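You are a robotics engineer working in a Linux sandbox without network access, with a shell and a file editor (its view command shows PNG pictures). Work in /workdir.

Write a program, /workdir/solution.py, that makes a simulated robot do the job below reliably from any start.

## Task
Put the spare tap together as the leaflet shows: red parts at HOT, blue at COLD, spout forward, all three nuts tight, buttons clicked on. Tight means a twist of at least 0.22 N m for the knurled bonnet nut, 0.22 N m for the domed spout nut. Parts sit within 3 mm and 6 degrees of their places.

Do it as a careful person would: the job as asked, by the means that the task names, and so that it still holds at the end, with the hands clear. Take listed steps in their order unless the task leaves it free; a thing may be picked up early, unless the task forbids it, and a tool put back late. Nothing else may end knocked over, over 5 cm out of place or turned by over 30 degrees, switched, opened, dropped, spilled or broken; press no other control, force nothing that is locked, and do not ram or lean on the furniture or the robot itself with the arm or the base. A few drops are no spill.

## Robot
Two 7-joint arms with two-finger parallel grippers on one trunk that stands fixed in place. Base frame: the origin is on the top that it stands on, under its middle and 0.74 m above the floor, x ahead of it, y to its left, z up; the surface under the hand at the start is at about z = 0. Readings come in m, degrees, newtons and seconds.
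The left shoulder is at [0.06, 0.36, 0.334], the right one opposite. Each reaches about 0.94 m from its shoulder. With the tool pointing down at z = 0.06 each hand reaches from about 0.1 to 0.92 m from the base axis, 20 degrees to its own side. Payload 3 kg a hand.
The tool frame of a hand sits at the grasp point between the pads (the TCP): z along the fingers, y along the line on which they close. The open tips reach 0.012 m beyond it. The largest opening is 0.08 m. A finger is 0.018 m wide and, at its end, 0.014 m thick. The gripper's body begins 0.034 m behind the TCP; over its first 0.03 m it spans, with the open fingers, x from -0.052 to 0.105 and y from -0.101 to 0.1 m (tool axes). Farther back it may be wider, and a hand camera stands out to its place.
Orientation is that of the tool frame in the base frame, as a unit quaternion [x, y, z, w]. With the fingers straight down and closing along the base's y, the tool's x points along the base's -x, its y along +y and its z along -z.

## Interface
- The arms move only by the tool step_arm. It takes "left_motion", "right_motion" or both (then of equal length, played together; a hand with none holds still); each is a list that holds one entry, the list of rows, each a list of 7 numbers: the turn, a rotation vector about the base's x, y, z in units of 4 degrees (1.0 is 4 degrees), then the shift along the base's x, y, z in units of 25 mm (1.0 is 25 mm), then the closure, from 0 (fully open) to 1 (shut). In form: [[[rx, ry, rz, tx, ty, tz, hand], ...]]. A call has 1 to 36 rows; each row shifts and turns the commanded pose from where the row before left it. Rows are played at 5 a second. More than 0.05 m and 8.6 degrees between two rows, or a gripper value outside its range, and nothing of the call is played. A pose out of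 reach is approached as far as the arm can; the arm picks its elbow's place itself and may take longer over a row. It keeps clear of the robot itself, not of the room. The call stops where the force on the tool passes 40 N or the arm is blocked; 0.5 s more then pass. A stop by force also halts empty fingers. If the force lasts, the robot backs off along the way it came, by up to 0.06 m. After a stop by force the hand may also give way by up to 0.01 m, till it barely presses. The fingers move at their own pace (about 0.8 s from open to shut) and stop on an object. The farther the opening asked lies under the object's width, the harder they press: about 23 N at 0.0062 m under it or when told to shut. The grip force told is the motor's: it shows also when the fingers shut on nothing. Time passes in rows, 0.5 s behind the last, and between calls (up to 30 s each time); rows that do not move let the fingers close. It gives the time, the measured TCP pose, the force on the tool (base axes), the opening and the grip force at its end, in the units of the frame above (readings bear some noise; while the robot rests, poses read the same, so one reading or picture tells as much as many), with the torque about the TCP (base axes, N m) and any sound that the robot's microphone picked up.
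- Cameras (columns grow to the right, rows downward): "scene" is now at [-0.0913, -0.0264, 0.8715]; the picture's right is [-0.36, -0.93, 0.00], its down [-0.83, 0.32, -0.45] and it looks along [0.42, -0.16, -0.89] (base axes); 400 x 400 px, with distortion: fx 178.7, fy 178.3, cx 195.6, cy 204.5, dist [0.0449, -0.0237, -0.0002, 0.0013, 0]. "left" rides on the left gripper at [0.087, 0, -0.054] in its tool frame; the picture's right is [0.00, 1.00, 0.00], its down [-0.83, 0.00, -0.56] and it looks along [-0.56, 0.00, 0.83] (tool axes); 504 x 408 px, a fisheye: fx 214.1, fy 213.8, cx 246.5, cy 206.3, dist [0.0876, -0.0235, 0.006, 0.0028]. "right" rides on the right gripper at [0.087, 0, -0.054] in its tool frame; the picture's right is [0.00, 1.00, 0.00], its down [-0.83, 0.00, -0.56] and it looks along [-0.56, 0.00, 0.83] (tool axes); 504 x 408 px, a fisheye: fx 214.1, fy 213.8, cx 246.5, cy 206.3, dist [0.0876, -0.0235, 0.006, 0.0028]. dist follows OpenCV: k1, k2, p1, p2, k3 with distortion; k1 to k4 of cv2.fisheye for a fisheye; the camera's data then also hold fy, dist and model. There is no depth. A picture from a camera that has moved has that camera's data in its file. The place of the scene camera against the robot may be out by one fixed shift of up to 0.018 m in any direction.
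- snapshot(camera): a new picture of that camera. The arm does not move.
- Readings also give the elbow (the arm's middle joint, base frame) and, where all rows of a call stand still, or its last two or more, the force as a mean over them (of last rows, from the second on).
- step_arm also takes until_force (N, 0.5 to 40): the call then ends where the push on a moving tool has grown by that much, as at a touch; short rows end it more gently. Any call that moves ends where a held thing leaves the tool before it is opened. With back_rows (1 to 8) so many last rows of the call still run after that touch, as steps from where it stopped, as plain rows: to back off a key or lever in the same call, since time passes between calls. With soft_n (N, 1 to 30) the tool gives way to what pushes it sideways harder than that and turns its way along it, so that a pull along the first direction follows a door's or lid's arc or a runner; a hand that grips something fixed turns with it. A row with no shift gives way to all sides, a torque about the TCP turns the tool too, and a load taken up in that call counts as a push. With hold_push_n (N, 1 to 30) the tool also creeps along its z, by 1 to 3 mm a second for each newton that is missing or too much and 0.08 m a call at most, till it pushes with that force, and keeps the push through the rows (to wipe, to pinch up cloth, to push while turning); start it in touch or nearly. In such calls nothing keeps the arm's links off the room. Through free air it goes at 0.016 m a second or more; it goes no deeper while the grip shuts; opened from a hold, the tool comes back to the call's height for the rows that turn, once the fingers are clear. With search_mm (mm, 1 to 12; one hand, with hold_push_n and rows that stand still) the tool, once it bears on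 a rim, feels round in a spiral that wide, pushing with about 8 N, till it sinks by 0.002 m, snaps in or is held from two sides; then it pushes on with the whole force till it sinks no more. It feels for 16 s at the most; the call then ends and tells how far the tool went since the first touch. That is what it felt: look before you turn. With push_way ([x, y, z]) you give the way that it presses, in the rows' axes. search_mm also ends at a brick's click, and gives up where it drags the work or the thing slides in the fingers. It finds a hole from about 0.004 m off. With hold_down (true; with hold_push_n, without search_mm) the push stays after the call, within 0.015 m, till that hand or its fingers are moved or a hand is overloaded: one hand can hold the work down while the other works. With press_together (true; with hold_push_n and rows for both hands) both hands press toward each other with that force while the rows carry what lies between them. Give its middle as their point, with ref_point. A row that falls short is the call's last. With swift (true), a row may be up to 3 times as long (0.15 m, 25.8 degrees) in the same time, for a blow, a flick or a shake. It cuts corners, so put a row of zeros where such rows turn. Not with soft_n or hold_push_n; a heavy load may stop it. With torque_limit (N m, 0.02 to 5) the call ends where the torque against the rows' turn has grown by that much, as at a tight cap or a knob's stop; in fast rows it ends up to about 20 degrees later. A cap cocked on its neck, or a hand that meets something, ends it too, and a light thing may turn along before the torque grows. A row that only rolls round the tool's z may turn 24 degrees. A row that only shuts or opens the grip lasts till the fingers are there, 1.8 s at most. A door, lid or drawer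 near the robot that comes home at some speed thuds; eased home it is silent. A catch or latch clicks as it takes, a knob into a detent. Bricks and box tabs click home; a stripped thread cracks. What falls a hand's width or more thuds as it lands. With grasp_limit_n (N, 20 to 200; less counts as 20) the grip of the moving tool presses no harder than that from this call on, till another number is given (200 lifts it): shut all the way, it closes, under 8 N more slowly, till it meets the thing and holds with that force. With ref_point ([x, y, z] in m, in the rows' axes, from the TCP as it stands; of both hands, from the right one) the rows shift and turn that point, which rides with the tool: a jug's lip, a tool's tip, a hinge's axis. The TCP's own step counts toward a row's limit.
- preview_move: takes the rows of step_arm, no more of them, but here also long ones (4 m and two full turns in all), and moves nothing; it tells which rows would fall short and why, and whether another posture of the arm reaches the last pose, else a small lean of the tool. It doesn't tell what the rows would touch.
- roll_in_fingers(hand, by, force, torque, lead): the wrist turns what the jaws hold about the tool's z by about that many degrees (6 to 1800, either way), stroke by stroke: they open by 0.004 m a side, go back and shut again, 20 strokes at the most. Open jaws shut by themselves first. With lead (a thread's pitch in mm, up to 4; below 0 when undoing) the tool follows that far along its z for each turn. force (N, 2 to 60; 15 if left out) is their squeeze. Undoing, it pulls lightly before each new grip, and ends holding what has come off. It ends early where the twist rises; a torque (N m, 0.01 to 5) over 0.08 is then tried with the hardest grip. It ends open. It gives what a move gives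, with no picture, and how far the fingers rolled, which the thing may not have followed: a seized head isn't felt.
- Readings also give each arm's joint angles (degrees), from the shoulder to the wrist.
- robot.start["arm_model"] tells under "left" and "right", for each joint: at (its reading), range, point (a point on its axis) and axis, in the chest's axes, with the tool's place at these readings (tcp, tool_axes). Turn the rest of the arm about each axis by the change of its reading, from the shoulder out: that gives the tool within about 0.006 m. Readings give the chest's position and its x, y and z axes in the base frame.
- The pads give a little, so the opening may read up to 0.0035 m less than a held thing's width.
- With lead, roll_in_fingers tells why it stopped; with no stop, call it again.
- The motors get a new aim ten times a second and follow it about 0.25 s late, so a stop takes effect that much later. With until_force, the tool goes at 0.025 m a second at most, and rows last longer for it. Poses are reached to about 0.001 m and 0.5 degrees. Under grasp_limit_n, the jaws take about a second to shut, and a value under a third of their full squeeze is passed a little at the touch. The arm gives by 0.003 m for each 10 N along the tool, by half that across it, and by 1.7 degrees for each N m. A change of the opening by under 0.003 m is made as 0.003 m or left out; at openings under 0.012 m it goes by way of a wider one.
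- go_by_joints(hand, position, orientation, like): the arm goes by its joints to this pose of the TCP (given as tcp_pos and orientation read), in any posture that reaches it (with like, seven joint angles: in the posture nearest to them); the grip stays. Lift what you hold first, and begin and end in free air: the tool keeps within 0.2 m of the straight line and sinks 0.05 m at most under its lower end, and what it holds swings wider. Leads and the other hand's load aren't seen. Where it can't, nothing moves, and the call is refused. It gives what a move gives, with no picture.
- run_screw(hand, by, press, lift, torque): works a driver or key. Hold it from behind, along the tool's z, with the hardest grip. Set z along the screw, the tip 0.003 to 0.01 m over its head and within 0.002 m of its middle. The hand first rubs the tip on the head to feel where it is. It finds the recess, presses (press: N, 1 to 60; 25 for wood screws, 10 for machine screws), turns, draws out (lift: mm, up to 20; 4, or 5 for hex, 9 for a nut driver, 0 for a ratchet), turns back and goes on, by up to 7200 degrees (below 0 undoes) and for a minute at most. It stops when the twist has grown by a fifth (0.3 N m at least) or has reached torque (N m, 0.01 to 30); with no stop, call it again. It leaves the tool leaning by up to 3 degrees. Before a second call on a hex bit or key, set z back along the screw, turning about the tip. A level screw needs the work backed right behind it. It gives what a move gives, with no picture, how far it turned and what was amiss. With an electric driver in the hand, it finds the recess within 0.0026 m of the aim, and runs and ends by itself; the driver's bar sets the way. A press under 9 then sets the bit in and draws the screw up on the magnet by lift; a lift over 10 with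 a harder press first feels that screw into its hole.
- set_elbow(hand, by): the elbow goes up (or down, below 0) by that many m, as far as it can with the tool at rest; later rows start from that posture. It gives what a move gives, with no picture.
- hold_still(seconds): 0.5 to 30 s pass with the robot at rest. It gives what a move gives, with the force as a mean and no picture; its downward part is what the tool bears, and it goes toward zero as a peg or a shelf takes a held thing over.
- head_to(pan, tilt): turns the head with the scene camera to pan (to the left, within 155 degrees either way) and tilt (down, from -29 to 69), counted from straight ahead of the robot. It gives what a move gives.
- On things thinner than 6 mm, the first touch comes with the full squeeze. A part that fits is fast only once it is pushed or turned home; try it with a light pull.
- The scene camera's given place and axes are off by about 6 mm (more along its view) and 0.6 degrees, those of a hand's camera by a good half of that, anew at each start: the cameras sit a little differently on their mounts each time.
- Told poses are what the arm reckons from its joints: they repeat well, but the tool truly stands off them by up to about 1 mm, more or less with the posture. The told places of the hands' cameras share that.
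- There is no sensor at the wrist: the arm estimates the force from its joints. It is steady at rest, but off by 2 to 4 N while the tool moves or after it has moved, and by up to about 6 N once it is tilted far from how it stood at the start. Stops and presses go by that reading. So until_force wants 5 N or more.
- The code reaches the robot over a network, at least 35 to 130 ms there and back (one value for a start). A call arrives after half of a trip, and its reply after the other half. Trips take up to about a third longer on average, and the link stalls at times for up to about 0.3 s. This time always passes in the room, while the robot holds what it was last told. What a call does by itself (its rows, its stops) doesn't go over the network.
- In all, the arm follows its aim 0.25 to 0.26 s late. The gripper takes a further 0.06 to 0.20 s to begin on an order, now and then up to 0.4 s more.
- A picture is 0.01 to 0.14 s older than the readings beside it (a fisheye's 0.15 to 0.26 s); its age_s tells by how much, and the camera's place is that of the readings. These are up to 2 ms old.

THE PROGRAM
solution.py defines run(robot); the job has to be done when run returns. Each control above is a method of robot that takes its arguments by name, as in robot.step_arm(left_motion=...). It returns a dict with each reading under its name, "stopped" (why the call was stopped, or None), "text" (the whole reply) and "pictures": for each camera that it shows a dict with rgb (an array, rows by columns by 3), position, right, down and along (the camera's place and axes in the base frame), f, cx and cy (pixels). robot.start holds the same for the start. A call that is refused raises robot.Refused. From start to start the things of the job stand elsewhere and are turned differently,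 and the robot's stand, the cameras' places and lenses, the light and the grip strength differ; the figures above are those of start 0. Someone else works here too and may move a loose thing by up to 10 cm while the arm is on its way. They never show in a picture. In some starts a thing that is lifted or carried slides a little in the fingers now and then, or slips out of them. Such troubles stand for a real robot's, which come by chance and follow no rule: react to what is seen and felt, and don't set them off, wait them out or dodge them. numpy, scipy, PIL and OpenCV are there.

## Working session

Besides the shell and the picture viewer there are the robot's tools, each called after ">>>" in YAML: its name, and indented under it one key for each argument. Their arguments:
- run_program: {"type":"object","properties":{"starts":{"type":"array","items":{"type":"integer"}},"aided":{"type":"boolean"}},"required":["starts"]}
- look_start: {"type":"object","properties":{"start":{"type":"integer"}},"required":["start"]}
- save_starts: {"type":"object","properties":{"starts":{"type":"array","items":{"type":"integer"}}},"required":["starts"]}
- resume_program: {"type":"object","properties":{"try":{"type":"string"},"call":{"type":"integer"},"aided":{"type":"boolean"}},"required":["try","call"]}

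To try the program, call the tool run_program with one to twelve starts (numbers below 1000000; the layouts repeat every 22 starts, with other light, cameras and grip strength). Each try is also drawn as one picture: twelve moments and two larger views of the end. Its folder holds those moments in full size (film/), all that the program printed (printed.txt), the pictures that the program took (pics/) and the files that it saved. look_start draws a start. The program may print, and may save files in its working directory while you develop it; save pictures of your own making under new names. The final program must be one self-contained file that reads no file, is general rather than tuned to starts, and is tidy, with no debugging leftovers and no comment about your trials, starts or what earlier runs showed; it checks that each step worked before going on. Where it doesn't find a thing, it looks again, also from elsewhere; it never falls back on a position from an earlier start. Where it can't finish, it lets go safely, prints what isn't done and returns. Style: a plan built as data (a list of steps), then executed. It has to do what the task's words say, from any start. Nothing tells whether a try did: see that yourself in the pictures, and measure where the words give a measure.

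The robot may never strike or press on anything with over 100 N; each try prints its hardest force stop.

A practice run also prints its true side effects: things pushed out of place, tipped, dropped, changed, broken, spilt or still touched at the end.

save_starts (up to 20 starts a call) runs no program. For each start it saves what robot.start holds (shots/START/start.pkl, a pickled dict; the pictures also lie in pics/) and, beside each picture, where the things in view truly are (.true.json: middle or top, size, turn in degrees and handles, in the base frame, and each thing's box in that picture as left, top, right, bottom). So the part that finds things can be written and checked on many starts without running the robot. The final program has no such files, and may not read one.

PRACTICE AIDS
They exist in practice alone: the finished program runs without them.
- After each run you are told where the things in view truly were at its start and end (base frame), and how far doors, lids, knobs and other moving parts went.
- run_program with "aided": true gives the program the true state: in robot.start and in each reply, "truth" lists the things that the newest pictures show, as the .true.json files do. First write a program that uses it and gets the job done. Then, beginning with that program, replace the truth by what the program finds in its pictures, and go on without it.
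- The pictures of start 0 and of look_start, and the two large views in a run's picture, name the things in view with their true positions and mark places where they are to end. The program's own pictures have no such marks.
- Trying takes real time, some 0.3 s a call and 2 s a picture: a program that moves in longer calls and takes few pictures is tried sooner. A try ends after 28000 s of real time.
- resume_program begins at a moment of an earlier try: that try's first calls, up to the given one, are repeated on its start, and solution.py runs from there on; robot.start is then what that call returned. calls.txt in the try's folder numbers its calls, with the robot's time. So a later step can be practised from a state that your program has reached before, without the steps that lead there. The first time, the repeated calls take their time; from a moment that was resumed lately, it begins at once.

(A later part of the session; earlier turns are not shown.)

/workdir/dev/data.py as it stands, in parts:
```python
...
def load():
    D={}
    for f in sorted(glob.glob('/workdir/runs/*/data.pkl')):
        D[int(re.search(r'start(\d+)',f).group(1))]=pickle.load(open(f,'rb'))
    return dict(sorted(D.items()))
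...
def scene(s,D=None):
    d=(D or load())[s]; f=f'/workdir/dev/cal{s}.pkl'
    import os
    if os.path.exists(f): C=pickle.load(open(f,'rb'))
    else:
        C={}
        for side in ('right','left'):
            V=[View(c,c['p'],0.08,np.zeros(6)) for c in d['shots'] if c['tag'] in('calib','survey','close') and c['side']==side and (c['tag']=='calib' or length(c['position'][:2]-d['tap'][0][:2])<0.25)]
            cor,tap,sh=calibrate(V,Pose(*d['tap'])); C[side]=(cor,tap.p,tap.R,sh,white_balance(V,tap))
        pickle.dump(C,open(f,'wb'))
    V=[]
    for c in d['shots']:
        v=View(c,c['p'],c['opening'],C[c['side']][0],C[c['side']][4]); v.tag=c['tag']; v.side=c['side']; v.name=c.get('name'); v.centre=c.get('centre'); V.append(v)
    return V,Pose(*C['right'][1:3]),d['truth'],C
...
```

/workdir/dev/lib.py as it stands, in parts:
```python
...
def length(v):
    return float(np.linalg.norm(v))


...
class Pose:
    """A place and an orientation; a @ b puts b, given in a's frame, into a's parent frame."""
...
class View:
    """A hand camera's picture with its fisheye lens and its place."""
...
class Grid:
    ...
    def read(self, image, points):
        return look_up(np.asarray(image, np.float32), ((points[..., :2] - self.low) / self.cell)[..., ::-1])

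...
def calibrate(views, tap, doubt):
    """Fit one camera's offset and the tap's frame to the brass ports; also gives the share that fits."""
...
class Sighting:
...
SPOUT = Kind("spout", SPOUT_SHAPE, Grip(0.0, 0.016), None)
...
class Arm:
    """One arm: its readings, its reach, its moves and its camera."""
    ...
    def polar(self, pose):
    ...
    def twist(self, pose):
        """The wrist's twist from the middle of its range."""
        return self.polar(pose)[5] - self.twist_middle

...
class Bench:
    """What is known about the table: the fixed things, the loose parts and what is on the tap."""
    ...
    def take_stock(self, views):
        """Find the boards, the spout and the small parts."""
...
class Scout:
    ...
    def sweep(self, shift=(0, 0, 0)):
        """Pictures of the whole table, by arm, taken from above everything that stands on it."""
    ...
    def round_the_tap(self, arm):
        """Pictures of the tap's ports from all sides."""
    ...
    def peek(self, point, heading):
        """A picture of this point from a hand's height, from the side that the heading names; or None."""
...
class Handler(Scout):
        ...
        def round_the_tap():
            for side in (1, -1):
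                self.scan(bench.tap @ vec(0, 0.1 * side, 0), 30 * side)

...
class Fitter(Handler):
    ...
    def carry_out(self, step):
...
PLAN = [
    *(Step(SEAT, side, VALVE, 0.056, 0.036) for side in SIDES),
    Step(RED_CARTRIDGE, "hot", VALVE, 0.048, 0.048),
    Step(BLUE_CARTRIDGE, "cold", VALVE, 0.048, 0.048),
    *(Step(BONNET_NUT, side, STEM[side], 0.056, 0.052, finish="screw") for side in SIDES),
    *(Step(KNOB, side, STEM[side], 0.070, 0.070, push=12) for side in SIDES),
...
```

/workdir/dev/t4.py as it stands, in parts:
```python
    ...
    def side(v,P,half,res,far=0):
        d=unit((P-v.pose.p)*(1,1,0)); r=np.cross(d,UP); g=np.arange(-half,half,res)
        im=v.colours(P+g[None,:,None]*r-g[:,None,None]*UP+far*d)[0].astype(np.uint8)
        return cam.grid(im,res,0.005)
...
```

```bash
cd /workdir && python3 - <<'E'
p='dev/data.py'; s=open(p).read()
s=s.replace("View(c,c['p'],0.08,np.zeros(6))","View(c,c['p'],0.08,np.zeros(6),1.0)").replace("calibrate(V,Pose(*d['tap']))","calibrate(V,Pose(*d['tap']),0.005)")
open(p,'w').write(s)
E
cat > dev/fake.py <<'E'
from data import *
import lib
class Fake:
    def __init__(s,start):
        s.start=start; s.st=dict(start); s.n=0; s.rows=0
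    def preview_move(s,**k): return {'text':''}
    def step_arm(s,**k):
        s.n+=1
        for side in('left','right'):
            if side+'_motion' in k:
                p=np.array(s.st[side+'_tcp_pos']); R=Rotation.from_quat(s.st[side+'_orientation'])
                for r in k[side+'_motion'][0]:
                    assert length(r[3:6])*0.025<0.0501 and (length(r[:3])*4<8.6 or length(r[:2])<0.05),r
                    p=p+np.array(r[3:6])*0.025; R=Rotation.from_rotvec(np.array(r[:3])*4,degrees=True)*R; s.rows+=1
                s.st[side+'_tcp_pos']=p; s.st[side+'_orientation']=R.as_quat(); s.st[side+'_opening']=0.08*(1-r[6])
        return dict(s.st,stopped='t' if 'torque_limit' in k else None,text='')
class F(Fitter):
    def look_closely(s,arm,seen):
        P=arm.polar(arm.pose); print('   ',arm.side[0],seen.kind.name,(seen.pose.p[:2]*1000).round(),'lean %.0f tw %.0f'%(length(P[3:5]),arm.twist(arm.pose)),end=';'); return seen
    def look_for(s,k,pose,h=0):
        if k is SPOUT: s.bench.loose.append(Sighting(SPOUT,pose,1))
    def scan(s,p,h=0):
        print(' scan',[s.peek(p,h+120*k) is not None for k in range(3)],end='')
    def sight_held(s,*a): pass
    def sight_port(s,v,st,axis): return axis
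    def hand_over(s,c): print(' handover',round(c),end=''); super().hand_over(c)
    @staticmethod
    def check_grip(a): pass
class V0:
    def blank(s,p): pass
Arm.look=lambda s:V0()
D=load()
for s in map(int,sys.argv[1:]):
    V,tap,T,C=scene(s,D); f=F(Fake(pickle.load(open(f'shots/{s}/start.pkl','rb')))); f.helper,f.worker=f.arms; t0=time.time()
    f.sweep(); W=[v for v in V if v.tag in('survey','calib')]
    f.bench=Bench(tap,f.arms,W); print(len(f.round_the_tap(f.helper)),len(f.round_the_tap(f.worker))); f.bench.take_stock(W)
    print('START',s,round(time.time()-t0),' '.join(f'{x.kind.name}:{x.score:.2f}' for x in f.bench.loose))
    for st in PLAN:
        t0=time.time()
        try: f.carry_out(st)
        except Trouble as e: print('TROUBLE',e,end=''); f.worker.held=f.helper.held=None
        print(' %.1fs'%(time.time()-t0))
    print(f.worker.robot.n,f.worker.robot.rows)
E
python3 dev/fake.py 3 11 2>&1 | tail -60
```

```text
3 6
START 3 43 spout:0.29 bonnet nut:0.94 knob:0.93 bearing ring:0.92 bearing ring:0.91 bonnet nut:0.89 red button:0.87 red cartridge:0.86 domed nut:0.84 blue button:0.79 knob:0.77 blue cartridge:0.72 rubber seat:0.64 diverter:0.63 rubber seat:0.48 rubber seat:0.47 diverter:0.33 domed nut:0.33 diverter:0.33
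    l rubber seat [ 145. -204.] lean 0 tw -4;    r rubber seat [160. -60.] lean 0 tw 3; 0.9s
    l diverter [ 382. -218.] lean 50 tw -74; scan [True, True, True]    r red button [ 343. -202.] lean 0 tw -54; scan [True, True, True]    l blue button [ 345. -270.] lean 10 tw -59; scan [True, True, True]    r blue button [ 340. -140.] lean 0 tw -63; scan [True, True, True]    r blue button [340. -80.] lean 0 tw -70; scan [True, True, True]    r diverter [440.  20.] lean 0 tw 0; scan [True, True, True]    r bearing ring [ 274. -193.] lean 20 tw -3; scan [True, True, True]    r red cartridge [533.  41.] lean 0 tw 5; scan [True, True, True]TROUBLE the rubber seat could not be taken up 8.1s
    r red cartridge [480.  -0.] lean 0 tw 14; 0.4s
    r blue cartridge [ 154. -147.] lean 30 tw -12; 0.3s
    r bonnet nut [403. 133.] lean 0 tw -40; 0.4s
    r bonnet nut [329. -13.] lean 0 tw 3; 0.4s
    r knob [318. 193.] lean 0 tw 0; 0.4s
    r knob [261.  90.] lean 0 tw -1; 0.4s
    r red button [ 460. -420.] lean 0 tw 14; 0.2s
    r blue button [160. -60.] lean 0 tw 3; 0.4s
    r diverter [460.  80.] lean 0 tw -3; 0.4s
    l bearing ring [ 210. -293.] lean 0 tw 2;    r bearing ring [300. 100.] lean 0 tw 3; 1.0s
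    r spout [ 261. -394.] lean 16 tw -67; 0.2s
    r bearing ring [ 280. -580.] lean 0 tw 0; 0.2s
    r domed nut [372.  66.] lean 0 tw 1; 0.4s
377 3322
3 6
START 11 43 spout:0.33 bearing ring:0.93 domed nut:0.91 bonnet nut:0.90 rubber seat:0.87 red cartridge:0.84 bearing ring:0.84 knob:0.77 bonnet nut:0.74 rubber seat:0.71 blue cartridge:0.65 diverter:0.57 red button:0.55 knob:0.47 rubber seat:0.47 rubber seat:0.45 rubber seat:0.41
    r rubber seat [ 307. -245.] lean 10 tw -40; 0.3s
    r rubber seat [ 434. -148.] lean 0 tw 25; 0.4s
    l red cartridge [ 156. -242.] lean 0 tw -4;    r red cartridge [ 360. -160.] lean 0 tw 1; 1.0s
    l blue cartridge [ 131. -188.] lean 0 tw -2;    r blue cartridge [160.   0.] lean 0 tw 31; 1.0s
    r bonnet nut [202. -82.] lean 0 tw -18; 0.4s
    l bonnet nut [ 278. -148.] lean 0 tw 2;    r bonnet nut [ 360. -120.] lean 0 tw -4; 1.0s
    r knob [536. -97.] lean 0 tw -14; 0.4s
    r knob [ 342. -373.] lean 10 tw -32; 0.2s
    r red button [ 270. -495.] lean 40 tw 37;    r red button [ 280. -760.] lean 0 tw -4; 0.6s
 scan [True, True, True] scan [True, True, True]    r spout [ 326. -537.] lean 23 tw 4; scan [True, True, True]Traceback (most recent call last):
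  File "/workdir/dev/fake.py", line 40, in <module>
    try: f.carry_out(st)
         ~~~~~~~~~~~^^^^
  File "/workdir/dev/lib.py", line 1589, in carry_out
    self.fetch(step.kind)
    ~~~~~~~~~~^^^^^^^^^^^
  File "/workdir/dev/lib.py", line 1420, in fetch
    seen = self.find(kind)
  File "/workdir/dev/lib.py", line 1412, in find
    search()
    ~~~~~~^^
  File "/workdir/dev/lib.py", line 1409, in everywhere
    bench.note_parts(views, TABLE)
    ~~~~~~~~~~~~~~~~^^^^^^^^^^^^^^
  File "/workdir/dev/lib.py", line 1067, in note_parts
    found = sight_parts(views, grid, self.covered(grid, 0.0, *spout))
  File "/workdir/dev/lib.py", line 726, in sight_parts
    for kind, marks in mark_maps(views, KINDS, grid).items():
                       ~~~~~~~~~^^^^^^^^^^^^^^^^^^^^
  File "/workdir/dev/lib.py", line 704, in mark_maps
    layer = Layer(view, grid, foot + height * MM)
  File "/workdir/dev/lib.py", line 264, in __init__
    self.rgb, shown = view.colours(points)
                      ^^^^^^^^^^^^
AttributeError: 'V0' object has no attribute 'colours'
```

```bash
cd /workdir; ls; ls src dev runs; wc -l src/*.py
```

```text
dev
pics
runs
shots
solution.py
src
start0
dev:
arm0.py
base.py
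build.sh
cal1.pkl
cal10.pkl
cal11.pkl
cal13.pkl
cal17.pkl
cal3.pkl
cal4.pkl
cal7.pkl
cal8.pkl
cam.py
collect.py
data.py
fake.py
fk.py
lib.py
log.py
r1.py
show.py
spouts.pkl
t1.py
t10.py
t11.py
t12.py
t13.py
t14.py
t2.py
t3.py
t4.py
t5.py
t6.py
t7.py
t8.py
t9.py
x0.py
x1.py

runs:
002_start1
003_start1
004_start1
005_start1
006_start1
007_start3
008_start3
009_start11
009_start4
010_start1
010_start10
010_start11
010_start13
010_start17
010_start3
010_start7
010_start8
011_start1
012_start1
013_start1
014_start1
015_start1
016_start1
017_start1
018_start1
019_start1
020_start1

src:
a_head.py
b_view.py
b_wfit.py
c_tap.py
c_tz_room.py
d_parts.py
e_spout.py
g_arm.py
h_bench.py
i_scout.py
j_handle.py
k_fit.py
l_plan.py
   87 src/a_head.py
  200 src/b_view.py
  194 src/b_wfit.py
   67 src/c_tap.py
   71 src/c_tz_room.py
  117 src/d_parts.py
   92 src/e_spout.py
  153 src/g_arm.py
  105 src/h_bench.py
  130 src/i_scout.py
  222 src/j_handle.py
  160 src/k_fit.py
   24 src/l_plan.py
 1622 total
```

```bash
cd /workdir; cat src/a_head.py src/g_arm.py src/h_bench.py
```

```text
"""Assemble the spare tap as its leaflet shows.

The hand cameras survey the table, find the tap and calibrate themselves on
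its three brass ports. The leaflet is held as a list of steps; each step finds
its part, picks it, fits it and checks the result before the next one begins.

Lengths are in metres and angles in degrees, in the robot's base frame, unless
a table says millimetres.
"""
import itertools
from dataclasses import dataclass, field

import cv2
import numpy as np
from scipy import ndimage, optimize
from scipy.spatial.transform import Rotation

MM = 0.001
UP = np.array([0.0, 0.0, 1.0])


class Trouble(Exception):
    """Something did not go as it should; the step may be tried again."""


# ---------------------------------------------------------------- geometry

def vec(*values):
    return np.array(values, float)


def unit(v):
    return v / (np.linalg.norm(v, axis=-1, keepdims=True) + 1e-12)


def length(v):
    return float(np.linalg.norm(v))


def turn(axis, degrees):
    """Rotation matrix about 'x', 'y', 'z' or a vector."""
    axis = np.eye(3)["xyz".index(axis)] if isinstance(axis, str) else unit(axis)
    return Rotation.from_rotvec(axis * degrees, degrees=True).as_matrix()


def wrap(degrees):
    return (degrees + 180.0) % 360.0 - 180.0


def bearing(v):
    return float(np.degrees(np.arctan2(v[1], v[0])))


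def angle_between(a, b):
    return float(np.degrees(np.arccos(np.clip(unit(a) @ unit(b), -1, 1))))


@dataclass
class Pose:
    """A place and an orientation; a @ b puts b, given in a's frame, into a's parent frame."""
    p: np.ndarray
    R: np.ndarray = field(default_factory=lambda: np.eye(3))

    def __matmul__(self, other):
        if isinstance(other, Pose):
            return Pose(self.p + self.R @ other.p, self.R @ other.R)
        return self.p + np.asarray(other) @ self.R.T

    def __add__(self, shift):
        return Pose(self.p + shift, self.R)

    def inverse(self):
        return Pose(-self.R.T @ self.p, self.R.T)

    def local(self, points):
        return (np.asarray(points) - self.p) @ self.R

    def nudged(self, change):
        """Shifted by change[:3] and turned about its own origin by change[3:] (radians)."""
        return Pose(self.p + change[:3], Rotation.from_rotvec(change[3:]).as_matrix() @ self.R)


def pointing_down(yaw=0.0, pitch=0.0, roll=0.0):
    """Tool orientation; the camera looks along yaw, and pitch raises it over the fingers."""
    return turn("z", yaw) @ turn("x", roll) @ turn("y", pitch) @ np.diag([-1.0, 1.0, -1.0])


# ---------------------------------------------------------------- arms

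FULL_OPENING = 0.08
WRIST_BACK, WRIST_ASIDE = 0.207, 0.088      # the wrist's centre from the TCP
WRIST_REACH = (0.226, 0.700)                # of the wrist's centre from the shoulder
TWIST_RANGE = 150.0                         # either side of the middle


def straight(start, goal, stride=0.03, swing=7.5):
    """Poses on the straight way to the goal, a row apart."""
    spin = Rotation.from_matrix(goal.R @ start.R.T).as_rotvec()
    count = max(1, int(np.ceil(max(length(goal.p - start.p) / stride, np.degrees(length(spin)) / swing))))
    return [start.nudged(np.concatenate([goal.p - start.p, spin]) * k / count) for k in range(1, count + 1)]


def camera_at(place, orientation):
    """The tool's pose that puts its camera at this place."""
    return Pose(place - orientation @ CAMERA_MOUNT.p, orientation)


class Arm:
    """One arm: its readings, its reach, its moves and its camera."""

    def __init__(self, robot, side):
        self.robot, self.side = robot, side
        self.sign = 1 if side == "left" else -1
        self.shoulder = np.array(robot.start["chest position"]) + robot.start["arm_model"][side]["point"][0]
        self.twist_middle = -45.0 * self.sign
        self.parking = self.from_polar((55 * self.sign, 0.42, 0.36, 0, 0, 0))
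        self.correction, self.gain = np.zeros(6), np.ones(3)
        self.closure = 0.0
        self.held = None        # a sighting in the tool's frame
        self.heard = ""
        self._read(robot.start)

    def _read(self, reply):
        def value(name):
            return np.array(reply[f"{self.side}_{name}"], float)
        self.pose = Pose(value("tcp_pos"), Rotation.from_quat(value("orientation")).as_matrix())
        self.force, self.opening = value("wrist_force"), float(value("opening"))
        self.heard += "".join(line for line in reply.get("text", "").splitlines() if line.startswith("heard"))
        return reply.get("stopped")

    # Poses about the shoulder: azimuth, radius, height, lean (two numbers) and twist.

    def polar(self, pose):
        offset = pose.p - self.shoulder
        azimuth = bearing(offset)
        local = turn("z", -azimuth) @ pose.R @ pointing_down()
        lean = unit(np.cross(UP, local[:, 2])) * angle_between(UP, local[:, 2])
        twist = bearing((Rotation.from_rotvec(-lean, degrees=True).as_matrix() @ local)[:, 0])
        twist = self.twist_middle + wrap(twist - self.twist_middle)
        return vec(azimuth, length(offset[:2]), pose.p[2], lean[0], lean[1], twist)

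    def from_polar(self, polar):
        azimuth, radius, height, lean_x, lean_y, twist = polar
        place = self.shoulder * (1, 1, 0) + turn("z", azimuth) @ vec(radius, 0, height)
        lean = Rotation.from_rotvec([lean_x, lean_y, 0], degrees=True).as_matrix()
        return Pose(place, turn("z", azimuth) @ lean @ pointing_down(twist))

    def twist(self, pose):
        """The wrist's twist from the middle of its range."""
        return self.polar(pose)[5] - self.twist_middle

    def wrist(self, pose):
        """Where the wrist's centre is when the tool has this pose."""
        along = pose.R[:, 2]
        flange = pose.p - WRIST_BACK * along
        outward = unit((flange - self.shoulder) * (1, 1, 0))
        return flange - WRIST_ASIDE * unit(np.cross(along, np.cross(UP, outward)))

    def spare_reach(self, pose):
        span = length(self.wrist(pose) - self.shoulder)
        return min(span - WRIST_REACH[0], WRIST_REACH[1] - span)

    def reaches(self, pose):
        return self.spare_reach(pose) > 0 and abs(self.twist(pose)) < TWIST_RANGE

    def within_reach(self, pose):
        """The pose, moved toward or away from the shoulder as far as the reach needs."""
        outward = unit((pose.p - self.shoulder) * (1, 1, 0))
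        shifts = sorted(np.arange(-0.3, 0.3, 0.01), key=abs)
        return next((pose + outward * s for s in shifts if self.spare_reach(pose + outward * s) > 0.004), pose)

    def arc(self, start, goal):
        """A way round the shoulder that keeps the wrist's twist within its range."""
        a, b = self.polar(start), self.polar(goal)
        change = b - a
        shift = np.hypot(np.radians(change[0]) * max(a[1], b[1]), length(change[1:3]))
        lean = np.radians(length(a[3:5]) + length(b[3:5]))
        swing = abs(change[0] + change[5]) + length(change[3:5]) + abs(change[0]) * lean
        count = max(1, int(np.ceil(max(shift / 0.04, swing / 7.8))))
        return [self.from_polar(a + change * k / count) for k in range(1, count + 1)]

    # Moves

    def _motion(self, poses):
        rows, last = [], self.pose
        for pose in poses:
            spin = Rotation.from_matrix(pose.R @ last.R.T).as_rotvec(degrees=True)
            rows.append([*map(float, spin / 4), *map(float, (pose.p - last.p) / 0.025), self.closure])
            last = pose
        return {f"{self.side}_motion": [rows]}

    def can_follow(self, poses):
        samples = poses[::-1][::len(poses) // 30 + 1][::-1]
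        return "would fall short" not in self.robot.preview_move(**self._motion(samples))["text"]

    def play(self, poses, **options):
        """Lead the tool through these poses; gives the reason if the move was stopped."""
        for first in range(0, len(poses), 36):
            rows = poses[first:first + 36]
            if first and length(rows[0].p - self.pose.p) > 0.048:
                return "it fell short of its way"
            stopped = self._read(self.robot.step_arm(**self._motion(rows), **options))
            if stopped:
                return stopped
        return None

    def follow(self, poses):
        stopped = self.play(list(poses) + [poses[-1]])
        if stopped:
            raise Trouble(f"the {self.side} arm was stopped: {stopped}")
        if length(self.pose.p - poses[-1].p) > 0.012:
            raise Trouble(f"the {self.side} arm fell short of its aim")

    def move(self, goal, stride=0.03):
        self.follow(straight(self.pose, goal, stride))

    def settle(self, goal):
        """Move, and take up what the arm then still misses."""
        self.move(goal, 0.012)
        if length(self.pose.p - goal.p) > 0.3 * MM:
            self.move(goal)

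    def feel(self, goal, force, stride):
        """Move slowly until something resists with this force; tells whether it did."""
        return self.play(straight(self.pose, goal, stride), until_force=force) is not None

    def set_opening(self, opening, **options):
        self.closure = float(np.clip(1 - opening / FULL_OPENING, 0, 1))
        self.play([self.pose], **options)

    def grips(self, grip):
        """Whether the jaws are shut on something of this width."""
        return self.closure == 1 and max(grip.width - 0.0055, 0.004) < self.opening < grip.width + 0.002

    def look(self):
        self.play([self.pose])
        picture = self.robot.snapshot(camera=self.side)["pictures"][self.side]
        return View(picture, self.pose.p, self.opening, self.correction, self.gain)


# ---------------------------------------------------------------- what is where

TAP_BODY = ((-47, -136, 0), (47, 136, 30)), ((-31, -130, 0), (31, 130, 50)), ((-12, -160, 0), (12, 160, 8))
ROBOT_POST = ((-120, -33, 0), (83, 33, 110)), ((-40, -40, 0), (26, 40, 900)), ((-40, -56, 0), (40, 56, 50))
ARM_FLANGE = (((-100, -98, 0), (25, 98, 22)),)
ARM_BASE = Shape.turned([(0, 140, 76), (140, 420, 64)])
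MARGINS = (0.002, 0.005, 0.010)
HAND_BODY = np.concatenate([box_points(*box, 8 * MM) for box in hand_boxes(0)[:-6]])
WRIST = 0.062 * unit(box_points((-1, -1, -1), (1, 1, 1), 0.25))


def block_tops(frame, boxes):
    return frame @ np.concatenate([box_points(vec(*low[:2], high[2]) * MM, vec(*high) * MM, 1.4 * MM)
                                   for low, high in boxes])


def stamped(heights, *clouds):
    heights = heights.astype(np.float32)
    for points in clouds:
        np.maximum.at(heights, TABLE.cells(points), points[:, 2])
    return heights


def finger_points(opening):
    return np.concatenate([box_points(*box, 4 * MM) for box in hand_boxes(opening)[-6:]])


class Relief:
    """A height map of what the hands have to keep clear of."""

    def __init__(self, heights):
        self.grown = {}
        for margin in MARGINS:
            grown = cv2.dilate(heights, disc(round(margin / TABLE.cell)))
            self.grown[margin] = np.where(grown > 0, grown + margin, -MM)

    def room(self, points):
        """The widest of the margins by which these points stay clear, or 0."""
        cells = TABLE.cells(points)
        return max((margin for margin, grown in self.grown.items() if (points[:, 2] > grown[cells]).all()), default=0.0)

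    def body_room(self, arm, pose):
        points = np.concatenate([pose @ HAND_BODY, arm.wrist(pose) + WRIST])
        return self.room(points) if points[:, 2].min() > 0.005 else 0.0


class Bench:
    """What is known about the table: the fixed things, the loose parts and what is on the tap."""

    def __init__(self, tap, arms, views):
        self.tap = tap
        self.loose, self.fitted = [], []
        bases = [Pose(arm.shoulder * (1, 1, 0)) for arm in arms]
        self.fixtures = stamped(np.zeros(TABLE.shape), block_tops(tap, TAP_BODY), block_tops(Pose(np.zeros(3)), ROBOT_POST),
                                *(block_tops(base, ARM_FLANGE) for base in bases), *(base @ ARM_BASE.skin for base in bases))
        self.fixtures = np.maximum(self.fixtures, leaflet_heights(views, TABLE, TABLE.xy[..., 0] < tap.p[0] + 0.045))
        self.clutter = np.zeros(TABLE.shape)

    def take_stock(self, views):
        """Find the boards, the spout and the small parts."""
        for boxes in (CARTRIDGE_HOLDER, SPOUT_REST):
            frame = find_board(views, TABLE, boxes, self.covered(TABLE))
            if frame:
                self.fixtures = stamped(self.fixtures, block_tops(frame, boxes))
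        self.clutter = clutter(views, TABLE)
        self.note_spout(views, TABLE)
        self.note_parts(views, TABLE)

    def covered(self, grid, over=0.0, *more):
        """The cells of a grid on which something higher than that stands."""
        heights = cv2.dilate(stamped(self.fixtures, *more), disc(2))
        return heights[TABLE.cells(grid.xy)] > over

    def sightings(self, kind):
        return sorted((seen for seen in self.loose if seen.kind is kind), key=lambda seen: -seen.score)

    def note_spout(self, views, grid):
        seen = find_spout(views, grid, self.covered(grid, 0.048))
        if seen:
            self.loose = [other for other in self.loose if other.kind is not SPOUT] + [seen]
        return seen

    def note_parts(self, views, grid):
        """Add what these views show to what is known; gives what they show."""
        spout = [seen.pose @ SPOUT.shape.skin for seen in self.sightings(SPOUT)]
        found = sight_parts(views, grid, self.covered(grid, 0.0, *spout))
        for seen in found:
            rivals = [other for other in self.loose if other.kind is not SPOUT and overlap(seen, other)]
            if all(seen.score > other.score for other in rivals):
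                self.loose = [other for other in self.loose if other not in rivals] + [seen]
        return found

    def forget(self, seen):
        self.loose = [other for other in self.loose if other is not seen]

    def relief(self, without=(), bare_port=None):
        """Everything but these sightings, and but what stands on one of the tap's ports."""
        clouds = [seen.pose @ seen.kind.shape.skin for seen in self.loose if seen not in without]
        for points in (self.tap @ TAP_BRASS.skin, *(seen.pose @ seen.kind.shape.skin for seen in self.fitted)):
            if bare_port:
                points = points[np.linalg.norm((points - self.tap @ PORTS[bare_port])[:, :2], axis=1) > 0.026]
            clouds.append(points)
        return Relief(stamped(self.fixtures, *clouds))
```

```bash
cd /workdir; cat src/i_scout.py src/j_handle.py
```

```text
# ---------------------------------------------------------------- moving about and looking

SWEEPS = {  # camera places and attitudes (x, y, z, yaw, pitch) that cover the table
    "left": ((0.44, 0.2, 0.36, 0, 20), (0.28, 0.2, 0.3, -20, 30), (0.13, 0.12, 0.3, -60, 30), (0.29, 0.02, 0.3, -30, 25)),
    "right": ((0.44, 0.02, 0.36, 20, 20), (0.44, -0.18, 0.36, 10, 20), (0.3, -0.16, 0.3, 20, 25), (0.15, -0.16, 0.3, 60, 30),
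              (0.26, -0.36, 0.3, 0, 32), (0.44, -0.38, 0.36, 0, 20), (0.4, -0.58, 0.36, -10, 20), (0.2, -0.58, 0.3, -40, 30)),
}


class Scout:
    """Takes the arms over the table and keeps the bench's record up to date."""

    def __init__(self, robot):
        self.arms = [Arm(robot, "left"), Arm(robot, "right")]
        self.bench = self.worker = self.helper = None

    def way(self, arm, goal, relief):
        """Poses that lead up, over and down to the goal, clear of everything; or None."""
        def climb(pose, height):
            return [arm.within_reach(pose + UP * rise) for rise in np.arange(0, max(height - pose.p[2], MM), 0.025)]

        def clear(poses, margin):
            return all(relief.body_room(arm, pose) >= margin and relief.room(pose @ ahead) >= margin for pose in poses)
        ahead = finger_points(FULL_OPENING * (1 - arm.closure) if arm.held is None else arm.opening)
        if arm.held:
            ahead = np.concatenate([ahead, arm.held.pose @ arm.held.kind.shape.skin[::3]])
        direct = straight(arm.pose, goal)
        if len(direct) <= 4 and clear(direct, 0.005) and abs(arm.twist(goal) - arm.twist(arm.pose)) < 60:
            return direct
        for height in (0.19, 0.25, 0.31, 0.37, 0.43):
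            up, down = climb(arm.pose, height), climb(goal, height)[::-1]
            over = [arm.within_reach(pose) for pose in arm.arc(up[-1], down[0])]
            if clear(over, 0.010) and clear(down[:-1], 0.002):
                corners = [arm.pose, *up[1:], *over, *down[1:-1], goal]
                return [pose for a, b in zip(corners, corners[1:]) for pose in straight(a, b, 0.046, 8.4)]
        return None

    def try_go(self, arm, goal, relief=None, park=True):
        """Travel to the goal if there is a way; the other arm first gets out of it."""
        for other in self.arms:
            if park and other is not arm and length(other.pose.p - other.parking.p) > 0.02:
                self.go(other, other.parking, park=False)
        path = self.way(arm, goal, relief or self.bench.relief())
        if path is None or not arm.can_follow(path):
            return False
        arm.follow(path)
        return True

    def go(self, arm, goal, **options):
        if not self.try_go(arm, goal, **options):
            raise Trouble(f"the {arm.side} arm found no clear way")

    def sweep(self, shift=(0, 0, 0)):
        """Pictures of the whole table, by arm, taken from above everything that stands on it."""
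        views = {}
        for arm in self.arms:
            arm.closure = 0.0
            arm.move(arm.within_reach(arm.pose + UP * max(0.36 - arm.pose.p[2], 0)))
        for arm in self.arms[::-1]:
            arm.follow(arm.arc(arm.pose, arm.parking))
        for arm in self.arms:
            views[arm] = []
            for *place, yaw, pitch in SWEEPS[arm.side]:
                goal = camera_at(vec(*place) + shift, pointing_down(yaw, pitch))
                arm.follow(arm.arc(arm.pose, arm.within_reach(goal)))
                views[arm].append(arm.look())
            arm.follow(arm.arc(arm.pose, arm.parking))
        return views

    def survey(self):
        """Find the tap, calibrate both cameras on it and take stock of the table."""
        for shift in ((0, 0, 0), (-0.04, 0.05, 0.04)):
            views = self.sweep(shift)
            everything = [view for arm in self.arms for view in views[arm]]
            tap = find_tap(everything)
            if tap:
                break
        else:
            raise Trouble("the tap is nowhere to be seen")
        self.worker, self.helper = sorted(self.arms, key=lambda arm: length(arm.shoulder - tap.p))
        for arm in self.arms:
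            arm.gain = white_balance(views[arm], tap)
            for view in views[arm]:
                view.balance(arm.gain)
        self.bench = Bench(tap, self.arms, everything)
        close = {arm: self.round_the_tap(arm) for arm in (self.helper, self.worker)}
        for arm, doubt in ((self.worker, 0.005), (self.helper, 0.0003)):
            arm.correction, tap, share = calibrate(close[arm] + nearest_views(views[arm], tap.p, 3), tap, doubt)
            if arm is self.worker and share < 0.15:
                raise Trouble("the tap's ports do not show clearly enough")
            for view in views[arm] + close[arm]:
                view.correct(arm.correction)
            if arm is self.worker:
                self.bench = Bench(tap, self.arms, everything)
        self.bench.take_stock(everything + close[self.worker])

    def round_the_tap(self, arm):
        """Pictures of the tap's ports from all sides."""
        views = []
        stops = (("hot", -135), ("post", -80), ("cold", -25), ("post", 25), ("hot", 80), ("cold", 135))
        for port, twist in stops if arm is self.worker else stops[::2]:
            place = self.bench.tap @ (PORTS[port] * (1, 1, 0) + UP * 0.16)
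            yaw = bearing(place - arm.shoulder) + arm.twist_middle + twist
            if self.try_go(arm, arm.within_reach(Pose(place, pointing_down(yaw)))):
                views.append(arm.look())
        return views

    def peek(self, point, heading):
        """A picture of this point from a hand's height, from the side that the heading names; or None."""
        place = point * (1, 1, 0) + turn("z", heading) @ vec(0.07, 0, 0.24)
        relief = self.bench.relief()
        for arm in (self.worker, self.helper):
            if arm.held:
                continue
            arm.closure = 0.0
            poses = [camera_at(place, pointing_down(yaw, pitch)) for yaw in range(0, 360, 30) for pitch in (10, 25, 40)]
            poses = [pose for pose in poses if arm.reaches(pose) and relief.body_room(arm, pose) >= 0.01]
            poses.sort(key=lambda pose: angle_between((pose @ CAMERA_MOUNT).R[:, 2], point - place)
                       + 0.15 * abs(arm.twist(pose) - arm.twist(arm.pose)))
            if any(self.try_go(arm, pose, relief) for pose in poses[:3]):
                return arm.look()
        return None

    def scan(self, point, first_heading=0):
        """Pictures of this point from three sides; the parts that they show are noted."""
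        views = [view for k in range(3) for view in [self.peek(point, first_heading + 120 * k)] if view]
        self.bench.note_parts(views, Grid.around(point, 0.17, TABLE.cell))
        return views


# ---------------------------------------------------------------- taking up and setting down

TUBE = Pose(TUBE_ROOT, turn("y", -np.degrees(np.arcsin(TUBE_WAY[2]))))     # x along the tube, z over it
PLAY = 0.010            # of the open jaws round a part
LIFT = 0.04             # from a grasp to the pose from which the hand looks and comes down
ROOM_COST = {0.0: np.inf, 0.002: 4.0, 0.005: 1.5, 0.010: 0.0}


def part_grasp(kind, yaw, pitch):
    """The tool's pose on an upright part, with the fingertips' lowest corner at the grip's height."""
    R = pointing_down(yaw, pitch)
    aside = -np.clip(pitch / 4, -5, 5) * MM
    rise = (0.009 - abs(aside)) * abs(np.sin(np.radians(pitch)))
    return Pose(UP * (kind.grip.height + rise) - R @ vec(aside, 0, 0.012), R)


def tube_grasp(station, roll, yaw=0.0, pitch=0.0):
    """The tool's pose on the spout's tube; at yaw 0 the camera is on the side of the hub."""
    R = turn("x", roll) @ pointing_down(yaw, pitch)
    return TUBE @ Pose(vec(station, 0, 0) - R @ vec(0, 0, 0.003), R)


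def roll_round_tube(grasp):
    behind = -TUBE.R.T @ grasp.R[:, 2]
    return float(np.degrees(np.arctan2(-behind[1], behind[2])))


class Handler(Scout):
    """Finds parts, takes them up and sets them aside."""

    def grasps(self, seen):
        """Ways to grip a part, each as (cost, tool pose in the part's frame, whether it suits the fitting)."""
        kind = seen.kind
        if kind is not SPOUT:
            return [(abs(pitch) / 12, part_grasp(kind, yaw, pitch), abs(pitch) <= kind.grip.lean)
                    for yaw in range(0, 360, 10) for pitch in (-15, 0, 10, 20, 30, 40, 50)]
        level = roll_round_tube(Pose(np.zeros(3), seen.pose.R.T @ pointing_down()))
        options = []
        for station, lean, yaw, pitch in itertools.product((0.04, 0.055, 0.07, 0.09), range(-20, 21, 10), (0, 180), range(-15, 50, 15)):
            grasp, roll = tube_grasp(station, level + lean, yaw, pitch), abs(wrap(level + lean))
            if SPOUT_SHAPE.distance(grasp @ HAND_BODY[::3]).min() > 0.004:
                options.append((abs(station - 0.05) / 0.02 + abs(pitch - 5) / 15 + min(roll, 60) / 15 + abs(lean) / 30, grasp, yaw == 0))
        return options

    def plan_grasps(self, seen, relief):
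        """Grasps that an arm reaches and that have room, the best first, as (arm, grasp, suits)."""
        fingers = finger_points(seen.kind.grip.width + PLAY)
        plans = []
        for (cost, grasp, suits), arm in itertools.product(self.grasps(seen), self.arms):
            pose = seen.pose @ grasp
            if not (arm.reaches(pose) and arm.reaches(pose + UP * LIFT)):
                continue
            tips = pose @ fingers
            cost += ROOM_COST[relief.room(tips)]
            body = relief.body_room(arm, pose)
            cost += 2 * ROOM_COST[body if body >= 0.005 else 0.0]
            low = tips[(tips[:, 2] < 0.022) & (seen.kind.shape.distance(seen.pose.local(tips)) > 0.009)]
            cost += 5 * self.bench.clutter[TABLE.cells(low)].sum() / (len(low) + 30)
            cost += abs(arm.twist(pose)) / 150 + ramp(arm.spare_reach(pose + UP * LIFT), 0.015, 0)
            suits = suits and arm is self.worker
            plans.append((cost + (0 if suits else 6), arm, grasp, suits))
        return [plan[1:] for plan in sorted(plans, key=lambda plan: plan[0]) if plan[0] < np.inf]

    def look_closely(self, arm, seen):
        """The part as the hand's camera sees it now, or None if it is not there."""
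        view = arm.look()
        if seen.kind is SPOUT:
            now = fit_spout([view], seen.pose, (3, 2))
            there = now.score > 0.15 and length(now.pose @ TUBE_END - seen.pose @ TUBE_END) < 0.006
            return seen if there else None
        found = self.bench.note_parts([view], Grid.around(seen.pose.p, 0.06, 1.5 * MM))
        return next((now for now in found if now.kind is seen.kind and length(now.pose.p - seen.pose.p) < 0.006), None)

    def take(self, seen, plans):
        """Take up a part by the first plan that has a way to it; gives that plan, or None if the part has gone."""
        kind, relief = seen.kind, self.bench.relief(without=[seen])
        for arm, grasp, suits in plans[:4] + plans[4:60:6]:
            arm.closure = 1 - (kind.grip.width + PLAY) / FULL_OPENING
            if self.try_go(arm, seen.pose @ grasp + UP * LIFT, relief):
                break
        else:
            raise Trouble(f"no arm finds a way to the {kind.name}")
        now = self.look_closely(arm, seen)
        self.bench.loose = [other for other in self.bench.loose
                            if other.kind is not kind or length(other.pose.p - seen.pose.p) > 0.01]
        if now is None:
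            self.look_for(kind, seen.pose)
            return None
        self.bench.loose.append(now)
        goal = now.pose @ grasp
        arm.settle(goal + UP * LIFT)
        if arm.feel(goal, 8, 4 * MM) and arm.pose.p[2] > goal.p[2] + 0.003:
            raise Trouble(f"the fingers met something over the {kind.name}")
        arm.settle(goal)
        self.bench.forget(now)
        self.close_on(arm, Sighting(kind, grasp.inverse(), now.score))
        arm.move(arm.pose + UP * LIFT, 0.012)
        self.check_grip(arm)
        return arm, grasp, suits

    def close_on(self, arm, held):
        arm.set_opening(0, grasp_limit_n=held.kind.grip.squeeze)
        arm.play([arm.pose] * 2)
        arm.held = held
        self.check_grip(arm)

    @staticmethod
    def check_grip(arm):
        if not arm.grips(arm.held.kind.grip):
            raise Trouble(f"the {arm.held.kind.name} is not between the fingers as it should be")

    @staticmethod
    def let_go(arm):
        """Open the jaws; gives the part as it then stands."""
        seen = Sighting(arm.held.kind, arm.pose @ arm.held.pose, arm.held.score)
        arm.set_opening(seen.kind.grip.width + PLAY)
        arm.held = None
        return seen

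    def set_aside(self, arm):
        """Set what the hand holds down on a bare spot that the working arm reaches well."""
        bench, held = self.bench, arm.held
        relief = bench.relief()
        taken = (relief.grown[0.002] > 0) | (bench.clutter > 0.5)
        bare = ndimage.distance_transform_edt(~taken) * TABLE.cell
        spots = [xy for xy in TABLE.xy[::10, ::10].reshape(-1, 2)
                 if 0.31 < length(xy - self.worker.shoulder[:2]) < 0.6 and 0.15 < xy[0] < bench.tap.p[0] + 0.05]
        attitude = (arm.pose @ held.pose).R
        skin = held.kind.shape.skin[::5]
        options = []
        for xy, yaw in itertools.product(spots, range(0, 360, 30)):
            R = turn("z", yaw) @ attitude
            points = skin @ R.T
            part = Pose(vec(*(xy - points[:, :2].mean(0)), -points[:, 2].min()), R)
            gap = min(bare[TABLE.cells(part @ skin)].min(), 0.05)
            if gap > 0.012:
                options.append((length(xy - arm.pose.p[:2]) / 20 - gap, part @ held.pose.inverse()))
        options = (pose for _, pose in sorted(options, key=lambda option: option[0])
                   if arm.reaches(pose) and arm.reaches(pose + UP * LIFT) and relief.body_room(arm, pose) >= 0.005)
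        for pose in itertools.islice(options, 12):
            if self.try_go(arm, pose + UP * LIFT, relief):
                break
        else:
            raise Trouble(f"there is no bare spot for the {held.kind.name}")
        if not arm.feel(pose + UP * 0.006, 6, 4 * MM):
            arm.feel(pose + UP * -0.002, 6, 1.2 * MM)
        seen = self.let_go(arm)
        if seen.kind is not SPOUT:
            seen.pose = Pose(seen.pose.p * (1, 1, 0))
        bench.loose.append(seen)
        arm.move(arm.pose + UP * LIFT)

    def look_for(self, kind, pose, first_heading=0):
        """Look round the place where a part was last known to be."""
        middle = pose @ kind.shape.skin.mean(0)
        views = self.scan(middle, first_heading)
        if kind is SPOUT:
            self.bench.note_spout(views, Grid.around(middle, 0.2, TABLE.cell))

    def refresh_spout(self, seen):
        """The spout as it lies now, from close by; or None."""
        self.bench.forget(seen)
        self.look_for(SPOUT, seen.pose)
        return next(iter(self.bench.sightings(SPOUT)), None)

    def move_aside(self, seen):
        """Take a part out of the way of another one."""
        place = seen.pose @ seen.kind.shape.skin.mean(0)
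        seen = self.refresh_spout(seen) if seen.kind is SPOUT else seen
        plans = seen and self.plan_grasps(seen, self.bench.relief(without=[seen]))
        plan = plans and self.take(seen, plans)
        if plan:
            self.bench.clutter[TABLE.cells(seen.pose @ seen.kind.shape.skin)] = 1
            self.set_aside(plan[0])
            self.scan(place, 60)

    def find(self, kind):
        """The best sighting of this kind; where there is none, the hands look again and from elsewhere."""
        bench = self.bench

        def under_the_spout():
            for spout in bench.sightings(SPOUT):
                self.move_aside(spout)

        def round_the_tap():
            for side in (1, -1):
                self.scan(bench.tap @ vec(0, 0.1 * side, 0), 30 * side)

        def everywhere():
            views = [view for pictures in self.sweep((-0.04, 0.05, 0.02)).values() for view in pictures]
            if kind is SPOUT:
                bench.note_spout(views, TABLE)
            bench.note_parts(views, TABLE)
        for search in (round_the_tap, under_the_spout, everywhere):
            if not bench.sightings(kind):
                search()
        if not bench.sightings(kind):
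            raise Trouble(f"no {kind.name} is to be seen")
        return bench.sightings(kind)[0]

    def fetch(self, kind):
        """Bring a part of this kind into the working hand, in a grip that suits its fitting."""
        for _ in range(8):
            seen = self.find(kind)
            seen = self.refresh_spout(seen) if kind is SPOUT else seen
            if seen is None:
                continue
            plans = self.plan_grasps(seen, self.bench.relief(without=[seen]))
            if not plans:
                neighbours = [other for other in self.bench.loose if other is not seen]
                if not neighbours:
                    break
                self.move_aside(min(neighbours, key=lambda other: other.kind.shape.distance(other.pose.local(seen.pose.p))))
                continue
            plan = self.take(seen, plans)
            if plan and plan[2]:
                return
            if plan:
                self.set_aside(plan[0])
        raise Trouble(f"the {kind.name} could not be taken up")
```

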